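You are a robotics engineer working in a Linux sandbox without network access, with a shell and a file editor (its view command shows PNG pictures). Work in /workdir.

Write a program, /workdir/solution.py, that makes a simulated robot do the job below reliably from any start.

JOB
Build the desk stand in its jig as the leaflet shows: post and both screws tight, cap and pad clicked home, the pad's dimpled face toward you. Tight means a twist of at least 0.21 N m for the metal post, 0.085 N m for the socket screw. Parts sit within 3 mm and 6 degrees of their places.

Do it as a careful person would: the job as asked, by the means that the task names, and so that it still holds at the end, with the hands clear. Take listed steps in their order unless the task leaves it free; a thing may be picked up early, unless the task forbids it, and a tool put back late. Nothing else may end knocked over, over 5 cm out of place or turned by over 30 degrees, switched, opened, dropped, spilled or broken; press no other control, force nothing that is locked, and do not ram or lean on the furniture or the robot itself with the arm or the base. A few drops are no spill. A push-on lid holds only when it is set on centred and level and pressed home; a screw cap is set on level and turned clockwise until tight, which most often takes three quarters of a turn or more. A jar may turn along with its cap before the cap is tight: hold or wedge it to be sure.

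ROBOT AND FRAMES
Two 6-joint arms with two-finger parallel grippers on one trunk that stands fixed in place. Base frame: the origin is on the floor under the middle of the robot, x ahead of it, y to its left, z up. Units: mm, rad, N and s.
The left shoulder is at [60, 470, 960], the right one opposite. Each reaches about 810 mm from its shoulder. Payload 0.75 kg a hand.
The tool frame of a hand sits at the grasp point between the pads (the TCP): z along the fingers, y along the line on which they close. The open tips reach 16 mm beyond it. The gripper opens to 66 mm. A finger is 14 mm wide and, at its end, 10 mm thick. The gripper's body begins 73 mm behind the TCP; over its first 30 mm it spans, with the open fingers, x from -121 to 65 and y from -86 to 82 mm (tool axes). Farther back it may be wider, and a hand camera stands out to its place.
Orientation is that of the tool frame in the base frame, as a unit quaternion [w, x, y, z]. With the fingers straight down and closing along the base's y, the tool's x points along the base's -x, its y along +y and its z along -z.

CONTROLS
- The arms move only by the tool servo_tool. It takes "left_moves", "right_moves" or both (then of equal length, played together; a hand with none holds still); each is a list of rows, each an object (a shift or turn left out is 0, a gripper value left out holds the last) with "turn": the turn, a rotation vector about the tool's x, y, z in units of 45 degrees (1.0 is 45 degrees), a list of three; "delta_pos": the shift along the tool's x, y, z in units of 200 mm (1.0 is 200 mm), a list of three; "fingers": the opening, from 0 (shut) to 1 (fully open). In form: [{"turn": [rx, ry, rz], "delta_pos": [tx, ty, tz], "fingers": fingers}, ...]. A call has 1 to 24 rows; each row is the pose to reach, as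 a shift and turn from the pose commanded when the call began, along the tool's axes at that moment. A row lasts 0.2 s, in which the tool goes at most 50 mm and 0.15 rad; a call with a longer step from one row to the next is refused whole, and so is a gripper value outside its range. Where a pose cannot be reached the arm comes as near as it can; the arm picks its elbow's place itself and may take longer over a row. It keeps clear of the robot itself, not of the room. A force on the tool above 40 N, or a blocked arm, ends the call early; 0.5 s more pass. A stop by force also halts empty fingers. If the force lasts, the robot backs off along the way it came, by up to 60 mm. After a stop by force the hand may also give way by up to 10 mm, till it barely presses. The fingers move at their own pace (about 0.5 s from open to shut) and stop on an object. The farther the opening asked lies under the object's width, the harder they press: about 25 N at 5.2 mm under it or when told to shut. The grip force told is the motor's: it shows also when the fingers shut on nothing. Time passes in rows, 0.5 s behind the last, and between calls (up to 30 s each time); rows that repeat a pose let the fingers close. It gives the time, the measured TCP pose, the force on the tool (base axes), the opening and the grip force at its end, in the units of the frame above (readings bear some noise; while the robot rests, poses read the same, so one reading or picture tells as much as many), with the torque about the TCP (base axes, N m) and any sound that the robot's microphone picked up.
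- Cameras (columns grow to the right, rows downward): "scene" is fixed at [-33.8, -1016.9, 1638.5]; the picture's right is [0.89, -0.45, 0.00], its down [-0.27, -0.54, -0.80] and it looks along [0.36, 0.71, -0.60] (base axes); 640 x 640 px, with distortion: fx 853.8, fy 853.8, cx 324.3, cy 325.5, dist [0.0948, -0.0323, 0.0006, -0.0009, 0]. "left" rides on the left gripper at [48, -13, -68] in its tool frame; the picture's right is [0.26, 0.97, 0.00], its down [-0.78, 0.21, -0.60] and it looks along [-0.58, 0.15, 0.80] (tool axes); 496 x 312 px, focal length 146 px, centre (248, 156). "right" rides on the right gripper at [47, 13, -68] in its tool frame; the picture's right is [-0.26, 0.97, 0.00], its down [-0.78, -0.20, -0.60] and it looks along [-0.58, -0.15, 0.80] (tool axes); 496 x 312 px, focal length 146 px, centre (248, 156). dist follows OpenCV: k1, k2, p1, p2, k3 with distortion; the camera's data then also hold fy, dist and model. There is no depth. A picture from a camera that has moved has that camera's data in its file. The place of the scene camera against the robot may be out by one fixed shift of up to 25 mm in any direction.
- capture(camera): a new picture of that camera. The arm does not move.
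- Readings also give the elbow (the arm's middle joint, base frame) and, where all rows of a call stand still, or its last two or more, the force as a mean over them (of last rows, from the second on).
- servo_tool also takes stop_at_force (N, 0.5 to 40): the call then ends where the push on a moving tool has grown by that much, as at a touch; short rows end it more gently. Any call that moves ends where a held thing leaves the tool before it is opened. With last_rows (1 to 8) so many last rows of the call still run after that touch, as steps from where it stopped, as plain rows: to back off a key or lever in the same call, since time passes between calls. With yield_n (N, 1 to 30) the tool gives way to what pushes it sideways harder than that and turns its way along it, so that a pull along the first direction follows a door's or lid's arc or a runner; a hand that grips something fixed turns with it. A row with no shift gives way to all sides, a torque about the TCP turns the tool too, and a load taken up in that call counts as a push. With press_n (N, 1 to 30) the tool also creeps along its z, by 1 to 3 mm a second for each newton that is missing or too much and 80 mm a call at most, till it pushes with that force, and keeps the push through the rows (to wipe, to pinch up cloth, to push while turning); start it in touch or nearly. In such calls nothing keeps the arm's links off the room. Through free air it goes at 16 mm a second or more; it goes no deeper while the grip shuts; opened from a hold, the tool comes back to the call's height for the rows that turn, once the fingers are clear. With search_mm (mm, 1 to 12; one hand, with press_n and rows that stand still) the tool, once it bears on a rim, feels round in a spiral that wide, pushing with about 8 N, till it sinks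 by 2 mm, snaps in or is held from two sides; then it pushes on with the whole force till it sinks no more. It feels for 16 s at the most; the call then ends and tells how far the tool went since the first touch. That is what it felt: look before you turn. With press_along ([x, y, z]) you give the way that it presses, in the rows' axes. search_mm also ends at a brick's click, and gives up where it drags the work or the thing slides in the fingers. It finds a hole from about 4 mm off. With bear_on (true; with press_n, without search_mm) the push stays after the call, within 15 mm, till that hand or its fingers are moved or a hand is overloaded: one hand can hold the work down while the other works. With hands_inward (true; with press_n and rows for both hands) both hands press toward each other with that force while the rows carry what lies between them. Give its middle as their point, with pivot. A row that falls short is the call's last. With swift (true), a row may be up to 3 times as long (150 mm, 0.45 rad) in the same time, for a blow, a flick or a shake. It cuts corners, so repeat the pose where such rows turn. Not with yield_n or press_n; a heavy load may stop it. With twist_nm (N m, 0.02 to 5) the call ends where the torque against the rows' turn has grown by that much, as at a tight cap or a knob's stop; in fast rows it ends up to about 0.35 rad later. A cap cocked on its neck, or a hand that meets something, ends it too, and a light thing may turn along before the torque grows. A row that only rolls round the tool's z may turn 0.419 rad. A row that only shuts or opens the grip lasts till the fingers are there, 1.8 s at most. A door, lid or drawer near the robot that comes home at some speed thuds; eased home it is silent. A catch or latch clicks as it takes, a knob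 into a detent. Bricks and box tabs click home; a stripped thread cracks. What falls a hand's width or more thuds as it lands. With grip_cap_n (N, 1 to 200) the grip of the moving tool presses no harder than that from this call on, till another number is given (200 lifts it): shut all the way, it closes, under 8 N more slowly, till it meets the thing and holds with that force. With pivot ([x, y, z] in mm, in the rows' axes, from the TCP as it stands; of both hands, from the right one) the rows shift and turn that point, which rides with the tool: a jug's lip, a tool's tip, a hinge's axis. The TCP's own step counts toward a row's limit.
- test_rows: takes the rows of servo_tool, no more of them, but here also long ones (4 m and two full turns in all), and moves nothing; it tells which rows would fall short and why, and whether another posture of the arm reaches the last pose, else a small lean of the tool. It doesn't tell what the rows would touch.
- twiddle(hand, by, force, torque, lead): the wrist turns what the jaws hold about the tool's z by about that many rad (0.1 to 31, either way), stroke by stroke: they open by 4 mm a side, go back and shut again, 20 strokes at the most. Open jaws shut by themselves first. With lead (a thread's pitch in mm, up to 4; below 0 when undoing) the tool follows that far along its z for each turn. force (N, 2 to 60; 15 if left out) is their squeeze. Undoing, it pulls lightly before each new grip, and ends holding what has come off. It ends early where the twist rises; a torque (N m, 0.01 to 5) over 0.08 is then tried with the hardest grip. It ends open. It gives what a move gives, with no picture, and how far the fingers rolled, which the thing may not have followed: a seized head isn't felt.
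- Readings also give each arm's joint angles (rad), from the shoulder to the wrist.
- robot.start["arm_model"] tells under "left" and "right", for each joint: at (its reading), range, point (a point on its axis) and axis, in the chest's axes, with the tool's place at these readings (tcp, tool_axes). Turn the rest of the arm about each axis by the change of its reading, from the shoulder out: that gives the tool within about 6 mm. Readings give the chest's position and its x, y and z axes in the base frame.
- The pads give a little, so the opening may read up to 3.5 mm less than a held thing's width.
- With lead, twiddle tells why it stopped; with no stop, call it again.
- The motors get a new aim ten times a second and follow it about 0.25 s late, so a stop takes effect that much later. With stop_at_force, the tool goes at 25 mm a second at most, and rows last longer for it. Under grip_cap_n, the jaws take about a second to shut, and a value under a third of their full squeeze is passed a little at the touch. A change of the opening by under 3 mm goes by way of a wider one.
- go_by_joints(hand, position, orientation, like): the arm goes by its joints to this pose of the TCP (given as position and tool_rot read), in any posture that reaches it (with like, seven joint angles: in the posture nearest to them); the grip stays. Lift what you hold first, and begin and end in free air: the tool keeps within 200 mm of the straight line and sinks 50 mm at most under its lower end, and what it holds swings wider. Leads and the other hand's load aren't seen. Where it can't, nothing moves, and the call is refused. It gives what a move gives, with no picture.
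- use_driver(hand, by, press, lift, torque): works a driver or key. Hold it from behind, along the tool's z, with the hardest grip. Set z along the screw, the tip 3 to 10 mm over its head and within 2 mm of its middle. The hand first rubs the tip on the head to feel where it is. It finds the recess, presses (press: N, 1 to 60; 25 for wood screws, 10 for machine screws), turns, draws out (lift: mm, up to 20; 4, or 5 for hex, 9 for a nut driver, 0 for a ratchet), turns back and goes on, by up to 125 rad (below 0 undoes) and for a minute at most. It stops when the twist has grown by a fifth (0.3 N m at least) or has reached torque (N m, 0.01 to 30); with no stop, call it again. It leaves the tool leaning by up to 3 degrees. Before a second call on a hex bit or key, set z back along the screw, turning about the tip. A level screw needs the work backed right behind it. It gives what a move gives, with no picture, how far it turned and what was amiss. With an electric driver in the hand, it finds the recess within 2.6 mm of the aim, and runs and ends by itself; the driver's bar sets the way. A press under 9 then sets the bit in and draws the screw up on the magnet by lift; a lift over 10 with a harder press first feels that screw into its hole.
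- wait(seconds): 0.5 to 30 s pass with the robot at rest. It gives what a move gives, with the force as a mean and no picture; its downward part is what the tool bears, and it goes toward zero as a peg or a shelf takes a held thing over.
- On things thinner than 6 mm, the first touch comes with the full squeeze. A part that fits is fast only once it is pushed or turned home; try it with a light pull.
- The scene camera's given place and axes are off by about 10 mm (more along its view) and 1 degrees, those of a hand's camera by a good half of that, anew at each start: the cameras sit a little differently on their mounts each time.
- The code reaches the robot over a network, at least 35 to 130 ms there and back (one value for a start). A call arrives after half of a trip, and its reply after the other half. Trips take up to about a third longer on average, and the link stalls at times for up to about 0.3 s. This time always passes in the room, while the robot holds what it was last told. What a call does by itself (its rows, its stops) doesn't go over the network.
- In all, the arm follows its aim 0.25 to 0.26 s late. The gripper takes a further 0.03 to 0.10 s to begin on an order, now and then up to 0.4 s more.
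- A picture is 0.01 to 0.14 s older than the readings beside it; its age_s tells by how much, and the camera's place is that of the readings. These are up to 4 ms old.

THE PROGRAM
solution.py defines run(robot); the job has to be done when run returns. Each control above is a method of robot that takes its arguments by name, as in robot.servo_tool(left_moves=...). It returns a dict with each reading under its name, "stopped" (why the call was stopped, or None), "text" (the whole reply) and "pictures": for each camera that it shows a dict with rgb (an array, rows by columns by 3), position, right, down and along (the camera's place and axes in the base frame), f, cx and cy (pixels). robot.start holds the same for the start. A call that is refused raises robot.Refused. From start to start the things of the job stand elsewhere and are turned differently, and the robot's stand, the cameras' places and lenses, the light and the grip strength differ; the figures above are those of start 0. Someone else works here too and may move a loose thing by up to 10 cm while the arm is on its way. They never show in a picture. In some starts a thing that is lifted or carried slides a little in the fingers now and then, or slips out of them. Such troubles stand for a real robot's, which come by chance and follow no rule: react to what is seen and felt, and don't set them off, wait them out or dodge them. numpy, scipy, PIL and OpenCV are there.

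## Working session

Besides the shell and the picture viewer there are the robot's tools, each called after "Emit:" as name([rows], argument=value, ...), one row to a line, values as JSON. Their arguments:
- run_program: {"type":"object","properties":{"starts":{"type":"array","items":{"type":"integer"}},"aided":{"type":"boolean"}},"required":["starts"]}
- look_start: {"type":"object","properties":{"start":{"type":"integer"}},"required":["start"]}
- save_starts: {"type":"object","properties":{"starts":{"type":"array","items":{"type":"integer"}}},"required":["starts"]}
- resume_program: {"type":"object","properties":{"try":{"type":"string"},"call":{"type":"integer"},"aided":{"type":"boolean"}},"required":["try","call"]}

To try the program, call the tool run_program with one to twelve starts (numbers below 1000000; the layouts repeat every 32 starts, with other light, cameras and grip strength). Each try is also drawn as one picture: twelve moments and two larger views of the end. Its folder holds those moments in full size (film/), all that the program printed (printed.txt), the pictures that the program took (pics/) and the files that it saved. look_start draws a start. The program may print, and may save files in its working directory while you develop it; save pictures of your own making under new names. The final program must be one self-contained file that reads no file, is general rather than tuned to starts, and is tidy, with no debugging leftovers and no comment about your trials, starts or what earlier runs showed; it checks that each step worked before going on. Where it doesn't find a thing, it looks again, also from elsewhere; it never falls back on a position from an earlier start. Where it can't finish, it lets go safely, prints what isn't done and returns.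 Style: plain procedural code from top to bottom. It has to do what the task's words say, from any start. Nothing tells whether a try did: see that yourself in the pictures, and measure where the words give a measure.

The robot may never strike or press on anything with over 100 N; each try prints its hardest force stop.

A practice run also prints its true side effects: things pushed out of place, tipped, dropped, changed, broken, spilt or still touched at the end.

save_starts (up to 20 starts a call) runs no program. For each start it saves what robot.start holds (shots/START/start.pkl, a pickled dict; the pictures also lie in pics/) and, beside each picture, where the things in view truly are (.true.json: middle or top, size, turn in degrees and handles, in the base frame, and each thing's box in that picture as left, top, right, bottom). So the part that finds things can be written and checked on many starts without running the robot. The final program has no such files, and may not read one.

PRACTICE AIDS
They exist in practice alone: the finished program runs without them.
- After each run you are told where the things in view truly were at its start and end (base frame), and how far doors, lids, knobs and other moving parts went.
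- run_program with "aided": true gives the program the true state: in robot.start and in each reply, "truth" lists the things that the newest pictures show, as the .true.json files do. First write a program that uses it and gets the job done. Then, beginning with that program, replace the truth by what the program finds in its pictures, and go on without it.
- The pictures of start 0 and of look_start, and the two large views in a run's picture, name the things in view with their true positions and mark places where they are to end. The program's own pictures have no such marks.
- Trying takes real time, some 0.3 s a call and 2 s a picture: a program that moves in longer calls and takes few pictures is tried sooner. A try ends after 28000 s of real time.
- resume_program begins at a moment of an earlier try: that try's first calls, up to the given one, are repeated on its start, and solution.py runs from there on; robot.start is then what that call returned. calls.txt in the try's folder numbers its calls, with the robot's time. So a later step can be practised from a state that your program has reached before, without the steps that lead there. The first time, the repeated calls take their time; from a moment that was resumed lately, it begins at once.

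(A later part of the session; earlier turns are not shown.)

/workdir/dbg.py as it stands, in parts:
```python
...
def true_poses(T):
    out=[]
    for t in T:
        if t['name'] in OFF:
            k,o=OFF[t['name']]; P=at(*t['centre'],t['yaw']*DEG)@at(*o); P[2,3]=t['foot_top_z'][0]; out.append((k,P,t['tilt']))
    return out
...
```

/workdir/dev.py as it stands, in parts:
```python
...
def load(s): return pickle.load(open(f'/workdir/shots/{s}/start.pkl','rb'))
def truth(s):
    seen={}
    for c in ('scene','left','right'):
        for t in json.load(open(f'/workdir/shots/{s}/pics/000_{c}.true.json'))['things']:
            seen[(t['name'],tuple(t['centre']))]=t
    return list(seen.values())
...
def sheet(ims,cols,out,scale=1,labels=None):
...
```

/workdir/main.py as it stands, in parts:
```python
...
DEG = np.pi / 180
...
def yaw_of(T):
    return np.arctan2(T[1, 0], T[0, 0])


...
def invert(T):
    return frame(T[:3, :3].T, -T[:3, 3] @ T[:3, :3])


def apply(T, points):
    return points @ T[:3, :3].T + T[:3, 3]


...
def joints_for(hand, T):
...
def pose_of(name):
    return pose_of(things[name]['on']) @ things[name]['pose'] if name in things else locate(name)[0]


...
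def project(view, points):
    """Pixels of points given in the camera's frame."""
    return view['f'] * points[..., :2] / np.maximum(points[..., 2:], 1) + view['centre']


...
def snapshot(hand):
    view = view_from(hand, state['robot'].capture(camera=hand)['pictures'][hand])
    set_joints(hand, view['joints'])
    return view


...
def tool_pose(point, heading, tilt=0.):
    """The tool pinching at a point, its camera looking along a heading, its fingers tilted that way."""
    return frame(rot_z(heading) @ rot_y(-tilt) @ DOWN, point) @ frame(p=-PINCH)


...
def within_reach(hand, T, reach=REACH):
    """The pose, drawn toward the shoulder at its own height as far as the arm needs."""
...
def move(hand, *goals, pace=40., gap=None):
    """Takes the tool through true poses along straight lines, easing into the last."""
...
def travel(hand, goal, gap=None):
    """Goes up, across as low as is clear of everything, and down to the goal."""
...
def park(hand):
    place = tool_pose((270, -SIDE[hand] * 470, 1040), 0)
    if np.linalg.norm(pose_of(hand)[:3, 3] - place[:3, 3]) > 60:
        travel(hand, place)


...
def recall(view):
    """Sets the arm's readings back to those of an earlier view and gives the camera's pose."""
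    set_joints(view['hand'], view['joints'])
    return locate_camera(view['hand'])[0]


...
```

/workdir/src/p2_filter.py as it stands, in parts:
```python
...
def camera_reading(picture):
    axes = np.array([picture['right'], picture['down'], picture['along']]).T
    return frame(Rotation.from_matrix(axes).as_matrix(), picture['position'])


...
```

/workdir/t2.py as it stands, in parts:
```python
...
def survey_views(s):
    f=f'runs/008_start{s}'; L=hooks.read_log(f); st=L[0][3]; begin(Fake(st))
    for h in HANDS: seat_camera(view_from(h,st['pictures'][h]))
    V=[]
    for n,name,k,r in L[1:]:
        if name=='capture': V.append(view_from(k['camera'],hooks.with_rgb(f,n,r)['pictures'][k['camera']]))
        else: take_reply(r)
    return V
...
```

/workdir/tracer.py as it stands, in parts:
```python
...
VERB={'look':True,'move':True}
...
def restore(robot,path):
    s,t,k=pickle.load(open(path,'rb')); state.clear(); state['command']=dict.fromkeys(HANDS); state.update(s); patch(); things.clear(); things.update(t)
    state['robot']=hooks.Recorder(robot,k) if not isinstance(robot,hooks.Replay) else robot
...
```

```bash
cd /workdir; cat src/p4_motion.py src/p6_handling.py
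```

```text
# ---------------------------------------------------------------- moving

REACH = 594.
LEAN, ROLL = np.eye(6)[[1, 5]]
RUN_UP = np.array([.55, -.6, -.8, 0, 0, 1.2]) * DEG
OVER_LOOSE = TABLE + 130
PINCH = np.array([3., 0., 10.])
FINGER_POINTS = np.vstack([np.linspace(a, b, 6) for a, b in (
    ((9, 0, 16.5), (22, 7, -55)), ((-2, 0, 16.5), (-23, 6, -46)), ((9, 6, 16.5), (19, 24, -28)), ((-2, 6, 16.5), (-19, 24, -28)),
    ((20, 30, -36), (22, 45, -60)), ((-20, 30, -36), (-22, 45, -60)))])
BODY_POINTS = np.array([(x, y, z) for xs, ys, zs in (
    ((-20, 20), np.linspace(-86, 86, 9), (-73, -103)), ((42, 65), (-26, 0, 26), (-62, -90)),
    ((-45, -70, -95, -121), (-26, 0, 26), (-82, -130)), ((-36, 0, 36), (-36, 0, 36), (-130, -165, -200, -235)))
    for x in xs for y in ys for z in zs], float)
ARM_MARGINS = np.r_[np.zeros(2 * len(FINGER_POINTS)), np.full(len(BODY_POINTS), 6), np.full(8, 42)]


def order(control, **arguments):
    reply = getattr(state['robot'], control)(**arguments)
    state['sounds'] += reply.get('heard') or ''
    return reply if control == 'go_by_joints' else take_reply(reply)


def tool_pose(point, heading, tilt=0.):
    """The tool pinching at a point, its camera looking along a heading, its fingers tilted that way."""
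    return frame(rot_z(heading) @ rot_y(-tilt) @ DOWN, point) @ frame(p=-PINCH)


def raised(T, height):
    return frame(T[:3, :3], T[:3, 3] + height * UP)


def within_reach(hand, T, reach=REACH):
    """The pose, drawn toward the shoulder at its own height as far as the arm needs."""
    T = T.copy()
    while stretch(hand, T) > reach:
        inward = (SHOULDER[hand] - T[:3, 3] + WRIST * T[:3, 2])[:2]
        T[:2, 3] += 2 * inward / np.linalg.norm(inward)
    return T


def readings_for(hand, T):
    """The joint readings at which the tool truly is at T."""
    q = joints_for(hand, T)
    return q - error_basis(hand, q) @ state['errors'][hand][:-6]


def leg(hand, start, end, pace):
    """Poses along a straight line, turning as the joints would, a row apart."""
    q0, q1 = joints_for(hand, start), joints_for(hand, end)
    count = int(1 + max(np.linalg.norm(end[:3, 3] - start[:3, 3]) / pace, abs(q1 - q0).max() / .13))
    return [frame(chain(hand, q0 + s * (q1 - q0))[0][:3, :3], start[:3, 3] + s * (end[:3, 3] - start[:3, 3]))
            for s in np.arange(1, count + 1) / count]


def friction(q):
    """A joint rests at its command plus a lag, give or take a band. Gives both; the shoulder's grow with its load."""
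    links = chain('left', q)[3]
    shoulder = .58 * np.hypot(*(links[0] + links[1])[:2])
    return np.array([0, .25 + shoulder, .55, 0, 0, 0]) * DEG, np.array([.15, shoulder, .3, .15, .25, .28]) * DEG


def at_ease(hand):
    """The command that leaves every joint where it is, in the middle of its band."""
    return state['joints'][hand] - friction(state['joints'][hand])[0]


def swing(hand, *aims):
    """Commands the joints to aims that are close by, and lets them come to rest."""
    for aim in aims:
        T = within_reach(hand, chain(hand, aim)[0], REACH + 6)
        order('go_by_joints', hand=hand, position=T[:3, 3].tolist(), like=list(state['reply'][hand + '_joint angles']),
              orientation=np.roll(Rotation.from_matrix(T[:3, :3]).as_quat(), 1).tolist())
        state['command'][hand] = T
    order('wait', seconds=.6)


def steer(hand, aims, gap=None, **options):
    """Commands the joints through a list of aims. Gives False where the arm was stopped."""
    if state['command'][hand] is None:
        swing(hand, at_ease(hand))
    poses = [state['command'][hand]]
    for q in aims:
        T = within_reach(hand, chain(hand, q)[0], REACH + 6)
        start, step = poses[-1], to_twist(invert(poses[-1]) @ T)
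        count = int(1 + max(np.linalg.norm(step[:3]) / 49, np.linalg.norm(step[3:]) / .147))
        poses += [start @ from_twist(step * (k + 1) / count) for k in range(count)]
    for first in range(1, len(poses), 24):
        shifts = [to_twist(invert(poses[first - 1]) @ T) for T in poses[first:first + 24]]
        rows = [{'delta_pos': (d[:3] / 200).tolist(), 'turn': (d[3:] / (45 * DEG)).tolist()} for d in shifts]
        if gap is not None:
            rows[0]['fingers'] = gap / OPENING
        if order('servo_tool', **{hand + '_moves': rows}, **options)['stopped']:
            state['command'][hand] = None
            return False
    state['command'][hand] = poses[-1]
    return True


def move(hand, *goals, pace=40., gap=None):
    """Takes the tool through true poses along straight lines, easing into the last."""
    poses = [pose_of(hand)]
    for goal in goals:
        poses += leg(hand, poses[-1], goal, pace)
    path = [readings_for(hand, T) for T in poses]
    path[-1:] = [path[-1] + share * (path[-2] - path[-1]) for share in (.35, .1, 0, 0, 0)]
    aims, edge = [], np.zeros(6)
    for before, q in zip(path, path[1:]):
        lag, band = friction(q)
        edge = np.clip(edge + 8 * (q - before), -band, band)
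        aims.append(q - lag + edge)
    return steer(hand, aims, gap)


def joint_effects(hand, point):
    """How a point that rides on the hand shifts and turns with each joint."""
    _, axes, points, _ = chain(hand, state['joints'][hand])
    return np.c_[np.cross(axes, point - points), axes].T


def miss_of(hand, goal, spot):
    return apply(goal, spot) - apply(pose_of(hand), spot)


def settle(hand, goal, spot=PINCH, side=.3, height=1., tries=5):
    """Brings a spot on the tool to where the goal has it.

    Single joints stick and jump, but the same short run-up of all joints ends alike each time.
    So the run-up is repeated, its aim trimmed by the last miss.
    """
    J = joint_effects(hand, apply(pose_of(hand), spot))
    away = RUN_UP.copy()
    away[3:5] = np.clip(-np.linalg.lstsq(J[:2, 3:5], J[:2] @ RUN_UP, rcond=.01)[0], -3 * DEG, 3 * DEG)
    for attempt in range(tries):
        q = readings_for(hand, at(*state['trim'][hand]) @ goal)
        lag, band = friction(q)
        edge = np.sign(away) * band
        swing(hand, q - lag + away + edge, q - lag - edge)
        miss = miss_of(hand, goal, spot)
        state['trim'][hand] = np.clip(state['trim'][hand] + miss * (.9 if attempt == 0 or abs(miss).max() > 1 else .55), -12, 12)
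        if np.hypot(*miss[:2]) < side and abs(miss[2]) < height:
            return True
    return False


def sink(hand, depth):
    """Lowers the shoulder's command by some mm; where the hand is held up, each mm presses with about 0.8 N. Gives the way gone."""
    tip = apply(pose_of(hand), PINCH)
    shoulder = joints_for(hand, state['command'][hand])[1] - depth / joint_effects(hand, tip)[2, 1]
    swing(hand, at_ease(hand) * (1 - LEAN) + shoulder * LEAN)
    return tip[2] - apply(pose_of(hand), PINCH)[2]


def glide(hand, goal):
    """Goes on to a pose a little farther down, where a part that is held fits closely."""
    q = readings_for(hand, at(*state['trim'][hand]) @ goal)
    lag, band = friction(q)
    swing(hand, q - lag + band * np.clip(4 * (q - state['joints'][hand]) / DEG + 2 * LEAN, -1, 1))


def relax(hand):
    steer(hand, [at_ease(hand)])


def set_gap(hand, gap, **options):
    return order('servo_tool', **{hand + '_moves': [{'fingers': gap / OPENING}] * 2}, **options)


def held_by(hand):
    return next((name for name, thing in things.items() if thing['on'] == hand), None)


def arm_points(hand, T, gap):
    """Points on the fingers, the gripper and the forearm."""
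    elbow, wrist = chain(hand, joints_for(hand, T))[2][2:4]
    fingers = [finger_points(FINGER_POINTS, side, gap) for side in (-1, 1)]
    return np.vstack([apply(T, np.vstack(fingers + [BODY_POINTS])), np.linspace(wrist, elbow, 8)])


def room_round(points, but=()):
    """How far points stay from the known things."""
    room = np.full(points.shape[:-1], FREE)
    for name in things:
        if name not in but:
            local, (middle, radius) = apply(invert(pose_of(name)), points), BALL[kind_of(name)]
            near = np.linalg.norm(local - middle, axis=-1) < radius + 60
            room[near] = np.minimum(room[near], clearance(SHAPES[kind_of(name)], local[near]))
    return room


def arm_room(hand, poses, gap, but=()):
    """For each pose, the room that is left between the arm and the things or the table."""
    points = np.array([arm_points(hand, T, gap) for T in poses])
    room = np.minimum(room_round(points, but), points[..., 2] - TABLE + 4)
    return (room - ARM_MARGINS).min(1)


def joints_allow(hand, T):
    q = joints_for(hand, T)
    return stretch(hand, T) <= REACH and (q > JOINT_LOW).all() and (q < JOINT_HIGH).all()


def travel(hand, goal, gap=None):
    """Goes up, across as low as is clear of everything, and down to the goal."""
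    start, load = pose_of(hand), held_by(hand)
    hanging = np.array([[0., 0., 17.]])
    if load:
        hanging = np.vstack([hanging, apply(things[load]['pose'], edge_points(SHAPES[kind_of(load)], FREE * UP, 8.)[0])])
    lowest = [apply(T, hanging)[:, 2].min() for T in (start, goal)]
    far = np.linalg.norm(goal[:2, 3] - start[:2, 3]) > 40 or np.trace(goal[:3, :3].T @ start[:3, :3]) < 2.9
    for level in np.arange(OVER_LOOSE if far else min(lowest), 1100, 20):
        over = [within_reach(hand, raised(T, max(0, level - low))) for T, low in zip((start, goal), lowest)]
        path = over[:1] + leg(hand, *over, 20)
        if (arm_room(hand, path, max(gap or 0, gap_of(hand)), [load]).min() > 6 * far
                and room_round(np.array([apply(T, hanging) for T in path]), [load]).min() > 6 + 8 * far):
            break
    return move(hand, *over, goal, gap=gap)


def park(hand):
    place = tool_pose((270, -SIDE[hand] * 470, 1040), 0)
    if np.linalg.norm(pose_of(hand)[:3, 3] - place[:3, 3]) > 60:
        travel(hand, place)


# ---------------------------------------------------------------- handling

# Where a part may be pinched: along it, the fingertips' height on it, its width there, whether only straight across, the cost.
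GRIPS = {
    'foot': [(0, 16, 15.6, False, 0)],
    'weight': [(0, 0, 56, False, 0)],
    'dome': [(0, 25, 39, False, 0)],
    'post': [(0, 63, 32, False, 0), (0, 91, 21.2, False, 1)],
    'sleeve': [(0, 59, 40, False, 0)],
    'collar': [(0, 3, 42, False, 0)],
    'cap': [(0, 2, 39.2, False, 0)],
    'nylon': [(0, -3, 24, False, 0)],
    'arm': [(35, 2, 17.5, True, 0), (0, 2, 24, False, 3)],
    'cup': [(0, -.5, 22, False, 0)],
    'screw': [(0, 12, 9.6, False, 0)],
    'holder': [(34, 13, 17.5, True, 0), (0, 2, 24, False, 2)],
    'pad': [(0, 98, 8, True, 0)],
}
# Where each part ends: on what, where on it, how far above that its way is free, and where it begins to fit closely.
SEATS = {
    'foot': ('jig', at(z=8), 5, 5),
    'weight1': ('foot', at(z=4), 48, 31),
    'weight2': ('foot', at(z=10), 42, 25),
    'dome': ('foot', at(z=4), 48, 9),
    'post': ('foot', at(z=42), 10, 10),
    'sleeve': ('post', at(), 111, 81),
    'collar': ('post', at(z=81.7), 30, 30),
    'cap': ('post', at(z=102), 9, 9),
    'nylon1': ('collar', at(50, 0, 12), 19, 19),
    'arm': ('collar', at(50, 0, 14), 17, 17),
    'cup1': ('collar', at(50, 0, 26), 5, 5),
    'nylon2': ('arm', at(89, 0, 12), 20, 20),
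    'screw1': ('collar', at(50, 0, 19.5), 12, 12),
    'holder': ('arm', at(89, 0, 14), 18, 18),
    'cup2': ('arm', at(89, 0, 26), 6, 6),
    'screw2': ('arm', at(89, 0, 20), 12, 12),
    'pad': ('holder', at(34, 0, 14), 18, 18),
}
STROKE = 2.5
HOVER = 3.
PECKS = [np.array([r * np.cos(a), r * np.sin(a), 0]) for r, a in [(0, 0)] * 2 + [(.7 + .08 * k, 2.4 * k) for k in range(12)]]
HEADINGS = np.arange(0, 360, 15) * DEG
TILTS = np.array([0, 6, 12, 18, 24, 30, 36, 42, 48, -12, -24]) * DEG


def upright(T):
    return at(*T[:3, 3], yaw_of(T))


def seat_of(name):
    """Where a part is to end, turned as the jig is."""
    base, place = SEATS[name][:2]
    T = pose_of(base) @ place
    return T @ at(yaw=yaw_of(pose_of('jig')) - yaw_of(T))


def grip_at(along, tips, heading, tilt):
    """The tool's pose on a part, with the fingertips at a height."""
    return tool_pose((along, 0, tips + 6.8 * np.cos(tilt) + 4.3 * abs(np.sin(tilt))), heading, tilt)


def wide_for(width):
    return min(OPENING, width + 18)


def efforts(hand, name, poses, gap, lift):
    """What it costs to have the hand at each pose and to come down to it from higher up; FREE where it can't."""
    costs = np.full(len(poses), FREE)
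    able = [i for i, T in enumerate(poses) if joints_allow(hand, T) and joints_allow(hand, raised(T, lift))]
    if able:
        room = arm_room(hand, [poses[i] for i in able], gap, [name])
        for i, spare in zip(able, room):
            q = joints_for(hand, poses[i])
            if spare > 0:
                costs[i] = (q[5] / 2.2) ** 2 + (q[3] / .8) ** 2 + 6 / (spare + 1) + (max(0, stretch(hand, poses[i]) - 545) / 25) ** 2
    return costs


def plan(name, target, lift, hands=HANDS, tilts=TILTS):
    """The best hand and grip for taking a part from where it is to a target pose."""
    kind, start = kind_of(name), upright(pose_of(name))
    best = {'cost': FREE}
    for hand in hands:
        for along, height, width, across, cost in GRIPS[kind]:
            headings = np.array([0, np.pi]) if across else HEADINGS
            for tilt in tilts:
                grips = [grip_at(along, height, heading, tilt) for heading in headings]
                own = np.array([clearance(SHAPES[kind], np.vstack([apply(grip, finger_points(FINGER_POINTS, side, width + 4))
                                                                   for side in (-1, 1)])).min() for grip in grips])
                taking = efforts(hand, name, [start @ grip for grip in grips], wide_for(width), 30) + FREE * (own < 0)
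                if taking.min() >= FREE:
                    continue
                giving = efforts(hand, name, [raised(target @ grip, 2) for grip in grips], width + 6, lift)
                eyes = np.array([(grip @ MOUNT[hand])[:3, 3] for grip in grips])
                giving += (np.arctan2(np.hypot(eyes[:, 0], eyes[:, 1]), eyes[:, 2]) / .7) ** 2
                i, j = (taking.argmin(), giving.argmin()) if kind in ROUND else [(taking + giving).argmin()] * 2
                total = taking[i] + giving[j] + cost + (tilt / .5) ** 2
                if total < best['cost']:
                    best = {'cost': total, 'hand': hand, 'grip': grips[i], 'width': width, 'turn': headings[j] - headings[i]}
    return best if best['cost'] < FREE else None


def pick(name, way):
    hand, kind = way['hand'], kind_of(name)
    top = max(s[4] for s in SHAPES[kind])

    def grip(height=0.):
        return within_reach(hand, raised(upright(pose_of(name)) @ way['grip'], height))

    clear = top - apply(way['grip'], PINCH)[2] + 7
    park(OTHER[hand])
    travel(hand, grip(clear + 30), gap=wide_for(way['width']))
    if things[name]['on'] is None:
        loosen(name, spread(2.5, .1, .1, 0 if kind in ROUND else 2))
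    look(hand, name)
    move(hand, grip(clear + 6), pace=20)
    look(hand, name)
    move(hand, grip(clear + 2), grip(3), pace=12)
    look(hand, name)
    settle(hand, grip(), side=.6, height=.7)
    set_gap(hand, 0)
    hand_over(name, hand)
    spot = invert(things[name]['pose']) @ frame(p=PINCH)
    loosen(name, np.array([.7, 2, .4, 2 * DEG, 1.5 * DEG, 2 * DEG]), spot)
    axis = at(*apply(way['grip'], PINCH))
    pin(name, axis @ frame(way['grip'][:3, :3]), hand, frame(p=PINCH), np.array([FREE, .2, FREE, .7 * DEG, FREE, FREE]))
    move(hand, within_reach(hand, raised(pose_of(hand), 25)), pace=10)
    may_have_slid(name)
    look(hand, name)


def may_have_slid(name):
    loosen(name, np.array([.5, .1, .5, .5 * DEG, 3 * DEG, .5 * DEG]), invert(things[name]['pose']) @ frame(p=PINCH))


def over_seat(name, height):
    """The tool's pose that has the held part at a height over its seat; a round part keeps the turn that it has."""
    return seat_of(name) @ at(z=height, yaw=state['turn']) @ invert(things[name]['pose'])


def above_seat(name):
    seat = seat_of(name)
    return rot_z(yaw_of(seat)) @ apply(invert(seat), pose_of(name)[:3, 3])


def bring(name, way):
    hand, (_, _, free, close) = way['hand'], SEATS[name]
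    state['turn'] = way['turn']
    travel(hand, within_reach(hand, over_seat(name, free + 25)))
    may_have_slid(name)
    look(hand, name)
    move(hand, over_seat(name, free + 9), pace=10)
    look(hand, name)
    if free > close:
        move(hand, over_seat(name, free + 4), over_seat(name, close + 7), pace=8)
        look(hand, name)


def line_up(name, hand, shift):
    """Holds the part just over its seat, where the shoulder alone will swing it in."""
    spot = things[name]['pose'][:3, 3]

    def goal():
        down = joint_effects(hand, apply(pose_of(hand), spot))[:3, 1]
        hover = np.clip(above_seat(name)[2] - SEATS[name][3], HOVER - 1, HOVER + 1)
        return at(*(hover * down / down[2] + shift)) @ over_seat(name, SEATS[name][3])

    for _ in range(3):
        settle(hand, goal(), spot)
        look(hand, name)
        miss = miss_of(hand, goal(), spot)
        if np.hypot(*miss[:2]) < .45 and abs(miss[2]) < 1:
            break


def enter(name, hand):
    """Pecks lightly round the seat until the part goes in."""
    base, place, _, close = SEATS[name]
    for shift in PECKS:
        line_up(name, hand, shift)
        held_up = 0
        while held_up < 2 and above_seat(name)[2] > close - 3:
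            step = max(2., above_seat(name)[2] - close + 1)
            held_up += step - sink(hand, step)
        if above_seat(name)[2] > close - 3:
            may_have_slid(name)
            look(hand, name)
        if above_seat(name)[2] < close - 2.5:
            return True
        pin(name, np.eye(4), base, place @ at(z=close), np.array([FREE, FREE, .5, FREE, FREE, FREE]))
    return False


def lower(name, hand):
    while above_seat(name)[2] > 1:
        height = above_seat(name)[2]
        glide(hand, over_seat(name, max(height - 9, -2)))
        if height - above_seat(name)[2] < 1.5:
            break
    may_have_slid(name)
    look(hand, name)


def let_go(name, way):
    hand = way['hand']
    base, place = SEATS[name][:2]
    set_gap(hand, min(OPENING, way['width'] + 14))
    turn = yaw_of(invert(pose_of(base)) @ pose_of(name)) if kind_of(name) in ROUND else 0
    put(name, base, place @ at(yaw=turn), spread(.5, 1.5, .5, 0 if kind_of(name) in ROUND else 2))
    move(hand, within_reach(hand, raised(pose_of(hand), 35)), pace=12)
    look(hand, name)
    state['built'].append(name)


def twist_on(hand):
    return -pose_of(hand)[:3, 2] @ state['reply'][hand + '_moment']


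def wind_up(hand, torque):
    """Turns on in small steps until the wrist has twice borne the torque. Gives what it bore at last."""
    aim, borne = at_ease(hand), []
    while len(borne) < 24 and sum(t > torque for t in borne) < 3:
        aim = aim + 1.5 * DEG * ROLL
        steer(hand, [aim])
        borne.append(twist_on(hand))
    relax(hand)
    return borne


def tighten(name, hand, height, width, torque):
    def grip(lift=0.):
        T = raised(frame(DOWN, pose_of(name)[:3, 3]), height + 10 + lift)
        return T @ at(yaw=-STROKE - joints_for(hand, T)[5])

    clear = max(s[4] for s in SHAPES[kind_of(name)]) - height + 7
    park(OTHER[hand])
    travel(hand, grip(clear + 20), gap=width + 12)
    look(hand, name)
    move(hand, grip(clear + 3), pace=10)
    look(hand, name)
    move(hand, grip(clear), grip(1), pace=10)
    for _ in range(12):
        look(hand, name)
        settle(hand, grip(), np.array([0, 0, 10.]), .5)
        set_gap(hand, 0)
        rest = at_ease(hand) + friction(state['joints'][hand])[1] * LEAN
        if not steer(hand, [rest + share * (2 * STROKE * ROLL + .1 * DEG * LEAN) for share in np.linspace(0, 1, 37)], twist_nm=torque / 3):
            wind_up(hand, torque)
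            break
        set_gap(hand, width + 12)
        steer(hand, [at_ease(hand) - share * 2 * STROKE * ROLL for share in np.linspace(0, 1, 37)])
        things[name]['pose'] = raised(things[name]['pose'], -.8)
        loosen(name, spread(.1, .5, 0, 0))
    set_gap(hand, width + 12)
    move(hand, grip(clear + 20), pace=12)
    look(hand, name)
```

```bash
cd /workdir; cat tracer.py smoke.py solution.py show.py build.py dbg.py t3.py
```

```text
"""dev only: tracing and checkpoints"""
import os,pickle,cv2,numpy as np,main as M,hooks,dbg
from main import *
np.set_printoptions(suppress=True,precision=2,linewidth=220)
VERB={'look':True,'move':True}
def n(): return state['robot'].n
def say(*a): print(f"[{n()}]",*a,flush=True)
def f1(v): return '('+' '.join('%.1f'%x for x in v)+')'
last={}
def where(hand):
    x=held_by(hand)
    return f1(above_seat(x)) if x in SEATS and SEATS[x][0] in things and np.linalg.norm(above_seat(x)[:2])<20 else ''
def wrap_fn(name):
    def deco(f):
        if hasattr(M,name):
            g=getattr(M,name); setattr(M,name,lambda *a,**k: f(g,*a,**k))
    return deco
@wrap_fn('snapshot')
def _(g,hand):
    last['view']=g(hand); return last['view']
@wrap_fn('look')
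def _(g,hand,*names,**k):
    s=g(hand,*names,**k)
    if VERB['look']:
        t=' '.join(f"{a}:{b:.2f}" for a,b in s.items() if b is not None and (a in names or b<.25))
        x=held_by(hand)
        if x: T=things[x]['pose']; t+=f" in{f1(T[:3,3])} ax{f1(T[:2,2]/DEG)} {where(hand)}"
        say('look',hand[0],t)
    return s
@wrap_fn('order')
def _(g,control,**k):
    r=g(control,**k)
    if r['stopped'] or r.get('heard'):
        h=k.get('hand') or ('left' if 'left_moves' in k else 'right')
        say(control,r['stopped'] or '',r.get('heard') or '','F',r[h+'_force'],'gap',r[h+'_finger_gap'],where(h))
    return r
@wrap_fn('settle')
def _(g,hand,goal,spot=PINCH,*a,**k):
    n0=n(); r=g(hand,goal,spot,*a,**k)
    if VERB['move']: say('settle',(n()-n0)//3,f1(-miss_of(hand,goal,spot)),'trim',f1(state['trim'][hand]))
    return r
@wrap_fn('sink')
def _(g,hand,d):
    r=g(hand,d); say('sink %.1f: %.1f'%(d,r),where(hand)); return r
@wrap_fn('glide')
def _(g,hand,*a):
    g(hand,*a); say('glide',where(hand))
@wrap_fn('wind_up')
def _(g,*a):
    r=g(*a); say('wind',np.round(r,2)); return r
def save(tag):
    pickle.dump(({k:v for k,v in state.items() if k!='robot'},dict(things),n()),open(f'ck_{tag}.pkl','wb')); say('CK',tag)
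def patch():
    if 'mount' not in state:
        st=pickle.load(open('/workdir/shots/0/start.pkl','rb')); state['mount']={}
        for hand in HANDS:
            tool = camera_reading(st['pictures'][hand]) @ invert(MOUNT[hand])
            state['mount'][hand] = frame(p=-apply(invert(tool), np.array(st[hand + '_position']))) @ MOUNT[hand]
    state.setdefault('sounds',''); state.setdefault('trim',{h:np.zeros(3) for h in HANDS})
def restore(robot,path):
    s,t,k=pickle.load(open(path,'rb')); state.clear(); state['command']=dict.fromkeys(HANDS); state.update(s); patch(); things.clear(); things.update(t)
    state['robot']=hooks.Recorder(robot,k) if not isinstance(robot,hooks.Replay) else robot
def shot(tag,crop=(130,0,370,190)):
    cv2.imwrite(f'o_{n():03d}_{tag}.png',dbg.overlay(last['view'],crop=crop,S=3)[...,::-1])
def told(kind):
    return [(P[:3,3].round().astype(int).tolist(),round(yaw_of(P)/DEG),t) for k,P,t in dbg.true_poses(state['robot'].truth or []) if k==kind]
"""dev only: runs solution.py on a kinematic dummy to catch plain errors"""
import os,sys,pickle,io,contextlib,traceback,time
os.environ['OPENBLAS_NUM_THREADS']='1'
import numpy as np, main as M
from main import *
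class Stop(BaseException): pass
class Dummy:
    class Refused(Exception): pass
    def __init__(s,limit):
        s.start=pickle.load(open('/workdir/shots/0/start.pkl','rb')); s.n=0; s.limit=limit; s.gap={h:66. for h in HANDS}; s.T=None
    def init(s):
        if s.T is None: s.q={h:state['joints'][h].copy() for h in HANDS}; s.T={h:chain(h,s.q[h])[0] for h in HANDS}
    def go(s,h,T):
        s.T[h]=T; a=joints_for(h,T); lag,band=friction(s.q[h]); s.q[h]=np.clip(s.q[h],a+lag-band,a+lag+band)
    def reply(s):
        s.n+=1
        if s.n>s.limit: raise Stop
        r={'stopped':None,'text':'','time':0,'truth':[]}
        for h in HANDS:
            T=chain(h,s.q[h])[0]; r.update({h+'_position':list(T[:3,3]),h+'_tool_rot':list(np.roll(Rotation.from_matrix(T[:3,:3]).as_quat(),1)),h+'_force':[0,0,0],h+'_moment':[0,0,0],h+'_finger_gap':s.gap[h],h+'_gripper_force':25,h+'_joint angles':list(np.insert(s.q[h],2,0))})
        return r
    def servo_tool(s,**k):
        s.init()
        for h in HANDS:
            T0=s.T[h]
            for w in k.get(h+'_moves',[]):
                s.go(h,T0@from_twist(np.r_[np.array(w.get('delta_pos',[0,0,0]))*200,np.array(w.get('turn',[0,0,0]))*45*DEG]))
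                if 'fingers' in w: s.gap[h]=w['fingers']*66 or state.get('width',20)
        return s.reply()
    def go_by_joints(s,hand,position,orientation,like=None):
        s.init(); s.go(hand,frame(Rotation.from_quat(np.roll(orientation,-1)).as_matrix(),position)); return s.reply()
    def wait(s,seconds): s.init(); return s.reply()
    def capture(s,camera):
        s.init(); s.n+=1; p=dict(s.start['pictures'][camera]); C=chain(camera,s.q[camera])[0]@state['mount'][camera]
        p.update(rgb=np.full_like(p['rgb'],120),position=C[:3,3],right=C[:3,0],down=C[:3,1],along=C[:3,2]); return {'pictures':{camera:p},'stopped':None}
import solution
os.makedirs('/tmp/smoke',exist_ok=True); os.chdir('/tmp/smoke'); out=io.StringIO(); t=time.time()
try:
    with contextlib.redirect_stdout(out): solution.run(Dummy(int(sys.argv[1]) if len(sys.argv)>1 else 400))
except Stop: pass
except Exception: traceback.print_exc(limit=-3)
print(out.getvalue()[-int(sys.argv[2]) if len(sys.argv)>2 else -300:],'%.0f s'%(time.time()-t))
import sys,os; os.environ['OPENBLAS_NUM_THREADS']='1'; sys.path.insert(0,'/workdir')
import main as M, hooks, pickle
import tracer as tr
from main import *
say=tr.say
def run(robot):
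    tr.restore(robot,'/workdir/runs/018_start0/ck_cap.pkl'); tr.VERB['move']=True
    for name in ('nylon1','arm','cup1'):
        way=plan(name,seat_of(name),SEATS[name][2]+10)
        if way is None: say('no plan',name); break
        h=way['hand']
        say(name,h,'cost %.1f'%way['cost'],'tilt',round(np.arccos(-way['grip'][2,2])/DEG))
        pick(name,way); say('gap',gap_of(h),pose_of(name)[:3,3].round(1),tr.told(kind_of(name)))
        loosen('collar',spread(.2,.2,.7,2))
        bring(name,way); state['way']=way; tr.shot(name); tr.save(name+'_hover')
        ok=enter(name,h); tr.shot(name); say(ok,tr.told(kind_of(name)))
        if not ok: break
        if kind_of(name) not in('nylon','cup'): lower(name,h)
        let_go(name,way); tr.shot(name); say('end',pose_of(name)[:3,3].round(1),tr.told(kind_of(name)),tr.told('collar')); tr.save(name)
import sys,glob
from dev import sheet
f=sorted(glob.glob(sys.argv[1]+'/o_*.png'),key=lambda s:int(s.split('/o_')[1].split('_')[0])); a=int(sys.argv[2]) if len(sys.argv)>2 else 0; b=int(sys.argv[3]) if len(sys.argv)>3 else 99
f=f[a:b]; sheet(f,4 if len(f)>6 else min(3,len(f)),'v/a.png',scale=.55 if len(f)>6 else .7,labels=[x.split('o_')[-1][:-4] for x in f])
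import glob,sys
src=''.join(open(f).read() for f in sorted(glob.glob('/workdir/src/p*.py')))
open('/workdir/main.py','w').write(src.rstrip()+'\n')
import numpy as np, cv2, pickle, copy, time
import main as M
from main import *
from dev import sheet, truth, load
np.set_printoptions(suppress=True,precision=2,linewidth=170)
OFF={'foot plate':('foot',(0,6,-26)),'base dome':('dome',(0,0,-16.5)),'grip sleeve':('sleeve',(0,0,-40)),'metal post':('post',(0,0,-55.5)),'arm collar':('collar',(-20.5,0,-15.25)),'swivel arm':('arm',(-44.5,0,-16)),'pad holder':('holder',(-17,0,-16)),'post cap':('cap',(0,0,-7.5)),'sample charging pad':('pad',(0,0,-61.5)),'steel weight':('weight',(0,0,-3)),'nylon washer':('nylon',(0,0,-1)),'brass cup washer':('cup',(0,0,-2.75)),'socket screw':('screw',(0,0,-9))}
def true_poses(T):
    out=[]
    for t in T:
        if t['name'] in OFF:
            k,o=OFF[t['name']]; P=at(*t['centre'],t['yaw']*DEG)@at(*o); P[2,3]=t['foot_top_z'][0]; out.append((k,P,t['tilt']))
    return out
def overlay(view,names=None,S=3,crop=None,extra=()):
    im=cv2.resize((255*(view['rgb']/255)**.7).astype(np.uint8),None,fx=S,fy=S,interpolation=cv2.INTER_CUBIC)
    cam=locate_camera(view['hand'])[0]
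    for n,T in [(n,pose_of(n)) for n in (names or list(things)) if n in things]+list(extra):
        P=visible_edges(view,cam,n,T)[0]
        for u in (project(view,apply(invert(cam)@T,P))+.5)*S-.5: cv2.circle(im,(int(u[0]*8),int(u[1]*8)),7,(255,0,0),-1,cv2.LINE_AA,3)
    c,_=cv2.findContours((~view['free']).astype(np.uint8),cv2.RETR_LIST,cv2.CHAIN_APPROX_NONE)
    for k in c: cv2.polylines(im,[k*S+S//2],True,(0,80,255),1)
    return im if crop is None else im[crop[1]*S:crop[3]*S,crop[0]*S:crop[2]*S]
class Fake:
    def __init__(s,start): s.start=start
from t2 import *
def find_jig(V):
    best=(0,None,None)
    for v in (V[2],V[3],V[13],V[14]):
        v['camera']=recall(v); box=(230,620,-400,220)
        m,T=sightings('jig',functools.cache(lambda h:plan_view([v],h,box,5)),box,ACROSS[::2],count=1)[0]
        best=max(best,(m,T,v),key=lambda b:b[0])
    put('jig',None,best[1],spread(20,.1,.1,5))
    for v in sorted(V,key=lambda v:np.linalg.norm(recall(v)[:2,3]-recall(best[2])[:2,3])):
        recall(v); f=track(v,'jig',.35)
def plans(V,box,blur):
    for v in V: v['camera']=recall(v)
    return functools.cache(lambda h:plan_view(V,h,box,blur))
if __name__=='__main__':
  for s in map(int,sys.argv[1:]):
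    V=survey_views(s); t=time.time(); find_jig(V); TP=true_poses(truth(s)); print(s,'jig',pose_of('jig')[:2,3],round(yaw_of(pose_of('jig'))/DEG),round(time.time()-t,1),end=' ')
    P=plans(V,BENCH,2.5)
    for k in ('tray','board','rack'):
        c=sightings(k,P,BENCH,ACROSS,count=6); m,T=c[0]; put(k,None,T,spread(4,.1,.1,2)); print(k,T[:2,3],round(yaw_of(T)/DEG),'%.2f'%m,'%.2f'%max([a for a,b in c if np.linalg.norm(b[:2,3]-T[:2,3])>25]+[0]),end=' ')
    for v in V:
        recall(v)
        for k in things: track(v,k,.35)
    print(round(time.time()-t,1)); P=plans(V,BENCH,2)
    o=[]
    put('pad','rack',at(0,0,9),spread(1.5,.3,1,1.5))
    for i in (0,1):
        put('weight%d'%(i+1),'tray',at(-47.5+95*i,0,16),spread(.6,.2,.1,0)); put('nylon%d'%(i+1),'board',at(BOARD_POSTS[i],0,16),spread(.4,.2,.1,0)); put('cup%d'%(i+1),'board',at(BOARD_POSTS[i+2],0,16),spread(.5,.2,.1,0))
    for k in ('dome','foot','sleeve','post','collar','cap','arm','holder'):
        c=sightings(k,P,BENCH,[0] if k in ROUND else ANY_WAY,count=5); m,T=c[0]; tr=[p for kk,p,_ in TP if kk==k]
        put(k,None,T,spread(3,.1,.1,0 if k in ROUND else 6))
        o.append(k+' %d/%d'%(100*m,100*max([a for a,b in c if np.linalg.norm(b[:2,3]-T[:2,3])>15]+[0]))+(' (%d,%d)'%(np.linalg.norm(T[:2,3]-tr[0][:2,3]),0 if k in ROUND else wrap(yaw_of(T)-yaw_of(tr[0]))/DEG) if tr else ''))
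    print('   ',' '.join(o),round(time.time()-t,1))
    for v in V:
        recall(v)
        for k in things: track(v,k,.3)
    P=plans(V,BENCH,1.6)
    c=sorted(sightings('screw',P,BENCH,[0],count=4)+sightings('screw',P,BENCH,[0],758,count=3),key=lambda c:-c[0])
    print('    screws',[(int(100*m),*map(int,T[:3,3])) for m,T in c[:5]],[p[:2,3] for k,p,_ in TP if k=='screw'],round(time.time()-t,1))
    tn=P(759)[1]; im=(255*np.dstack([tn[...,1],tn[...,0]*.6,tn[...,2]])).astype(np.uint8)[::-1,::-1]
    cv2.imwrite(f'v/tone{s}.png',im[...,::-1])
```

View /workdir/start0/pics/000_scene.png

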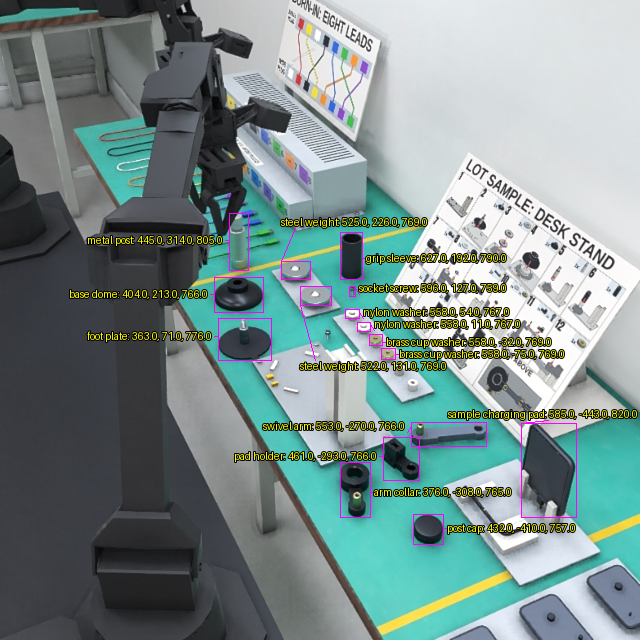

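```bash
cd /workdir; cat dev.py hooks.py t2.py runs/008_start0/solution.py | head -150; ls runs; python - <<'E'
import json
from dev import *
for t in truth(0):
    if 'pad' in t['name'] or 'key' in t['name'] or 'rack' in t['name'] or 'jig' in t['name']: print(t)
print([t['name'] for t in truth(0)])
E
```

```text
import numpy as np, cv2, json, pickle
from PIL import Image
from scipy.spatial.transform import Rotation as Rot
def load(s): return pickle.load(open(f'/workdir/shots/{s}/start.pkl','rb'))
def truth(s):
    seen={}
    for c in ('scene','left','right'):
        for t in json.load(open(f'/workdir/shots/{s}/pics/000_{c}.true.json'))['things']:
            seen[(t['name'],tuple(t['centre']))]=t
    return list(seen.values())
def ray(p,u,v):
    K=np.array([[p['f'],0,p['cx']],[0,p.get('fy',p['f']),p['cy']],[0,0,1.]])
    x=cv2.undistortPoints(np.array([[[u,v]]],float),K,np.array(p.get('dist',[0,0,0,0,0.]),float))[0,0]
    return np.array(p['right'])*x[0]+np.array(p['down'])*x[1]+np.array(p['along'])
def hit(p,u,v,z):
    d=ray(p,u,v); o=np.array(p['position']); return o+d*(z-o[2])/d[2]
def pic(path):
    p=json.load(open(path.replace('.png','.json')))
    for k in ('position','right','down','along'): p[k]=np.array(p[k])
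    p['rgb']=np.array(Image.open(path).convert('RGB')); return p
def sheet(ims,cols,out,scale=1,labels=None):
    ims=[np.array(Image.open(i).convert('RGB')) if isinstance(i,str) else i for i in ims]
    ims=[cv2.resize(i,None,fx=scale,fy=scale,interpolation=cv2.INTER_CUBIC if scale>=1 else cv2.INTER_AREA) for i in ims]
    h=max(i.shape[0] for i in ims); w=max(i.shape[1] for i in ims)
    rows=-(-len(ims)//cols); W=np.zeros((rows*h,cols*w,3),np.uint8)
    for k,i in enumerate(ims):
        if i.ndim==2: i=np.dstack([i]*3)
        W[k//cols*h:k//cols*h+i.shape[0],k%cols*w:k%cols*w+i.shape[1]]=i
        if labels: cv2.putText(W,str(labels[k]),(k%cols*w+4,k//cols*h+16),0,0.55,(255,60,60),2)
    Image.fromarray(W).save(out)
"""dev only: records calls, replays them offline"""
import pickle, os, json, cv2, numpy as np
from PIL import Image
class Refused(Exception): pass
class Recorder:
    def __init__(s,robot,first=0):
        s.robot=robot; s.start=robot.start; s.Refused=robot.Refused; s.n=first; s.file=open('log.pkl','wb'); s.truth=robot.start.get('truth')
        s.dump('start',{},robot.start)
    def dump(s,name,k,r):
        if r is not None:
            r=dict(r)
            if r.get('pictures') and name!='start': r['pictures']={c:dict(p,rgb=None,png=cv2.imencode('.png',p['rgb'],[cv2.IMWRITE_PNG_COMPRESSION,1])[1]) for c,p in r['pictures'].items()}
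        pickle.dump((s.n,name,k,r),s.file); s.file.flush()
    def __getattr__(s,name):
        def call(**k):
            s.n+=1
            try: r=getattr(s.robot,name)(**k)
            except s.Refused as e:
                s.dump(name,k,{'refused':str(e)}); raise
            if r.get('truth'): s.truth=r['truth']
            s.dump(name,k,r); return r
        return call
def read_log(folder):
    out=[]
    with open(folder+'/log.pkl','rb') as f:
        while True:
            try: out.append(pickle.load(f))
            except EOFError: return out
def with_rgb(folder,n,r):
    r=dict(r)
    if r.get('pictures'):
        r['pictures']={c:(p if p['rgb'] is not None else dict(p,rgb=cv2.imdecode(p['png'],1))) for c,p in r['pictures'].items()}
    return r
class Diverged(BaseException): pass
class Replay:
    Refused=Refused
    def __init__(s,folder,after=None):
        s.folder=folder; s.log=read_log(folder); s.start=s.log[0][3]; s.i=0; s.n=s.log[0][0]; s.truth=s.start.get('truth')
        if after is not None: s.i=[l[0] for l in s.log].index(after); s.n=after
    def __getattr__(s,name):
        def call(**k):
            s.i+=1
            if s.i>=len(s.log) or s.log[s.i][1]!=name: raise Diverged(s.n)
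            s.n,_,_,r=s.log[s.i]
            if 'refused' in r: raise Refused(r['refused'])
            if r.get('truth'): s.truth=r['truth']
            return with_rgb(s.folder,s.n,r)
        return call
from dbg import *
import hooks,sys,functools
def survey_views(s):
    f=f'runs/008_start{s}'; L=hooks.read_log(f); st=L[0][3]; begin(Fake(st))
    for h in HANDS: seat_camera(view_from(h,st['pictures'][h]))
    V=[]
    for n,name,k,r in L[1:]:
        if name=='capture': V.append(view_from(k['camera'],hooks.with_rgb(f,n,r)['pictures'][k['camera']]))
        else: take_reply(r)
    return V
if __name__=='__main__':
  ims=[]
  for s in map(int,sys.argv[1:]):
    V=survey_views(s); t=time.time()
    for i in (2,3,4,5,13,14,15):
        v=V[i]; v['camera']=recall(v); box=(230,620,-400,220)
        c=sightings('jig',functools.cache(lambda h:plan_view([v],h,box,5)),box,ACROSS[::2],count=3)
        o=[]
        for m,T in c:
            put('jig',None,T,spread(20,.1,.1,5)); cam,cJ=locate_camera(v['hand']); J=adjoint(invert(T))@(locate('jig')[1]-cJ)
            f=match(v,cam,'jig',T,J@state['cov']@J.T)
            o.append('%.2f (%d %d %d) '%(m,T[0,3],T[1,3],yaw_of(T)/DEG)+('%.2f/%d'%(f['support'],f['size']) if f else '-'))
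        print(s,i,' | '.join(o))
    print(time.time()-t)
import sys,os; os.environ['OPENBLAS_NUM_THREADS']='1'; sys.path.insert(0,'/workdir')
from main import *
import hooks
def run(robot):
    begin(hooks.Recorder(robot))
    park('left')
    for hand in ('right','left'):
        s=-SIDE[hand]
        L={'right':[(340,-430,0,0),(340,-240,-20,0),(340,-120,30,0),(340,0,0,0),(440,-10,35,15),(440,-130,-10,15),(440,-280,20,15),(440,-450,-20,15),(550,-450,0,30),(540,-280,-15,30),(520,-130,20,30)],
           'left':[(340,340,0,0),(340,190,20,0),(340,60,-30,0),(340,-30,0,0),(440,0,-35,15),(440,130,10,15),(440,320,-10,15),(550,330,0,30),(540,180,15,30),(520,50,-20,30)]}[hand]
        for x,y,h,t in L:
            r=move(hand,within_reach(hand,tool_pose((x,y,975),h*DEG,t*DEG)))
            if r['stopped']: print(hand,x,y,r['stopped'])
            robot=state['robot']; robot.capture(camera=hand)
        park(hand)
003_start5
004_start0
005_start0
006_start0
007_start0
008_start0
008_start1
008_start10
008_start11
008_start2
008_start3
008_start4
008_start5
008_start6
008_start7
008_start8
008_start9
009_start1
010_start0
011_start0
012_start0
012_start3
013_start0
014_start0
015_start0
016_start0
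017_start0
018_start0
019_start0
020_start6
021_start6
022_start6
023_start0
024_start0
025_start0
{'name': 'pad holder', 'centre': [461.0, -293.0, 766.0], 'size': [58.0, 24.0, 32.0], 'yaw': 103.0, 'tilt': 0, 'foot_top_z': [750.0, 782.0]}
{'name': 'sample charging pad', 'centre': [585.0, -443.0, 820.0], 'size': [86.0, 8.0, 123.0], 'yaw': -91.0, 'tilt': 0, 'foot_top_z': [759.0, 882.0], 'box': [155, 183, 176, 206]}
['foot plate', 'steel weight', 'steel weight', 'base dome', 'grip sleeve', 'arm collar', 'swivel arm', 'pad holder', 'nylon washer', 'brass cup washer', 'nylon washer', 'brass cup washer', 'metal post', 'post cap', 'sample charging pad', 'socket screw']
```

```bash
cd /workdir; cat > /tmp/p.py <<'E'
import sys; sys.path.insert(0,'/workdir')
from t2 import *
ims=[];lab=[]
for s in (0,2,3,4,6,7,10,11):
    V=survey_views(s); TP=[P for k,P,t in true_poses(truth(s)) if k=='pad']
    if not TP: continue
    best=None
    for v in V:
        C=recall(v); a=apply(invert(C)@TP[0],np.array([0,0,75.])); u=project(v,a)
        e=apply(invert(TP[0]),C[:3,3])
        if a[2]>0 and 40<u[0]<456 and 30<u[1]<280 and v['free'][int(u[1]),int(u[0])]:
            m=abs(e[1])/np.linalg.norm(e-[0,0,75])**3
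            if best is None or m>best[0]: best=(m,v,u)
    m,v,u=best; im=cv2.getRectSubPix(v['rgb'],(110,110),tuple(map(float,u))); ims.append((255*(im/255)**.55).astype(np.uint8)); lab.append(s)
sheet(ims,4,'v/a.png',scale=2.6,labels=lab)
ims=[];lab=[]
for s in range(12):
    st=load(s); p=st['pictures']['scene']; TP=[P for k,P,t in true_poses(truth(s)) if k=='pad'][0]
    C=camera_reading(p); a=apply(invert(C)@TP,np.array([0,0,70.])); u=p['f']*a[:2]/a[2]+[p['cx'],p['cy']]
    im=cv2.getRectSubPix(p['rgb'],(110,110),tuple(map(float,u))); ims.append((255*(im/255)**.6).astype(np.uint8)); lab.append(s)
sheet(ims,6,'v/b.png',scale=2,labels=lab)
E
python /tmp/p.py; ls pics runs/003_start5/pics runs/004_start0/pics | head -40
```

```text
pics:

runs/003_start5/pics:
000_left.json
000_left.png
000_right.json
000_right.png
000_scene.json
000_scene.png

runs/004_start0/pics:
000_left.json
000_left.png
000_right.json
000_right.png
000_scene.json
000_scene.png
003_right.json
003_right.png
005_right.json
005_right.png
007_right.json
007_right.png
009_right.json
009_right.png
011_right.json
011_right.png
013_right.json
013_right.png
015_right.json
015_right.png
```

View /workdir/v/a.png

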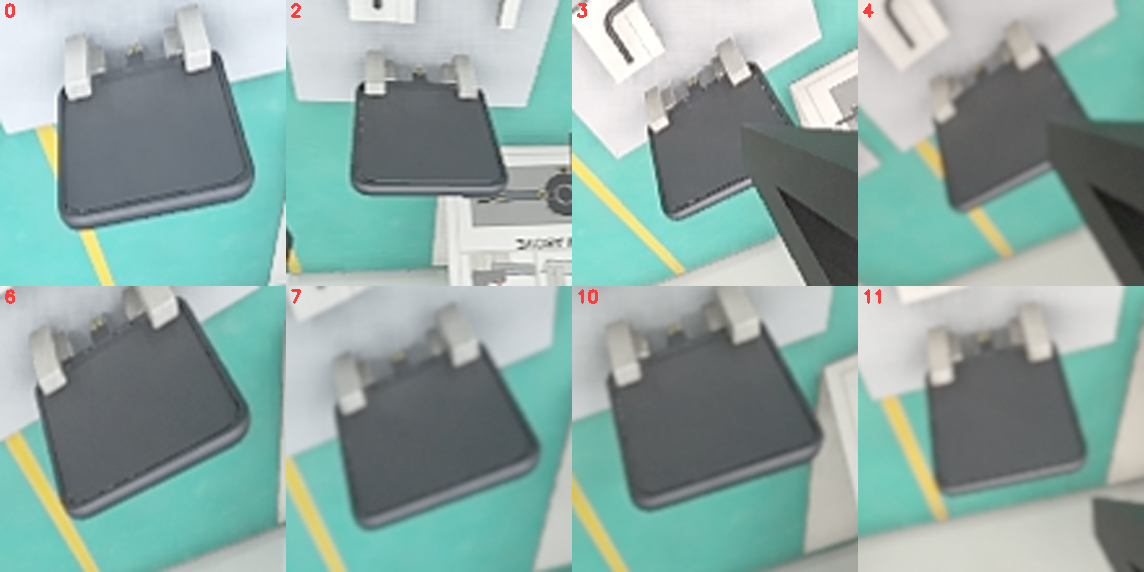

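View /workdir/v/b.png

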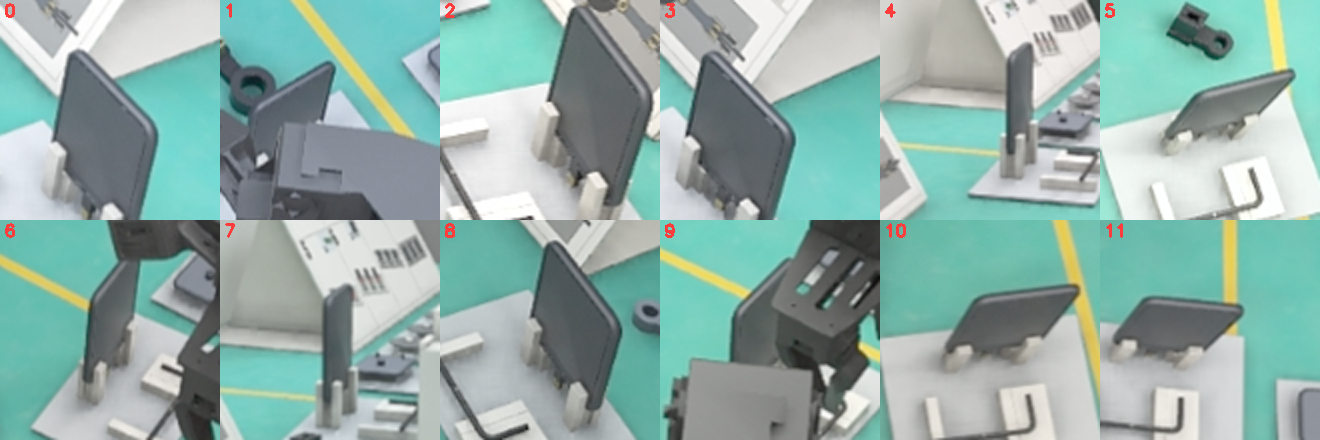

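```bash
cd /workdir; cat > solution.py <<'E'
import sys,os; os.environ['OPENBLAS_NUM_THREADS']='1'; sys.path.insert(0,'/workdir')
import main as M, hooks, pickle
import tracer as tr
from main import *
say=tr.say
def run(robot):
    tr.restore(robot,'/workdir/runs/010_start0/ck_survey.pkl'); tr.VERB['move']=True
    h='right'; P=pose_of('pad'); print(P[:3,3],yaw_of(P)/DEG)
    park('left')
    x,y=P[:2,3]
    for k,(p,hd,t) in enumerate([((x-60,y,905),0,25),((x,y-20,915),0,15),((x+10,y-5,915),-90,0),((x+10,y-15,915),180,-8),((x+10,y-45,905),135,0),((x+10,y-5,895),180,0)]):
        T=within_reach(h,tool_pose(p,hd*DEG,t*DEG)); print(T[:3,3],joints_for(h,T)/DEG)
        if k==0: travel(h,T,gap=66)
        else: move(h,T)
        v=M.snapshot(h); cv2.imwrite(f'o_{k}_p.png',(255*(v['rgb'][...,::-1]/255)**.55).astype(np.uint8))
E
python smoke.py 100 800
```

```text
[ 587.17 -446.52  758.92] -89.86155137929167
[ 525.66 -446.52  915.33] [  3.53  11.75 107.18  -2.53  36.14   5.24]
[ 587.48 -466.52  925.44] [ 0.42 26.59 79.49 -0.13 58.91  0.47]
[ 597.17 -454.52  925.  ] [ 1.65 40.04 55.03  0.   84.93 91.65]
[ 592.8  -461.52  924.49] [   0.96   32.38   68.97   -0.14   70.65 -179.  ]
[ 595.04 -489.39  915.  ] [  -2.08   39.8    57.39    0.     82.81 -137.08]
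[ 594.17 -451.52  905.  ] [   1.98   39.93   59.08    0.     80.99 -178.02]
 1 s
```

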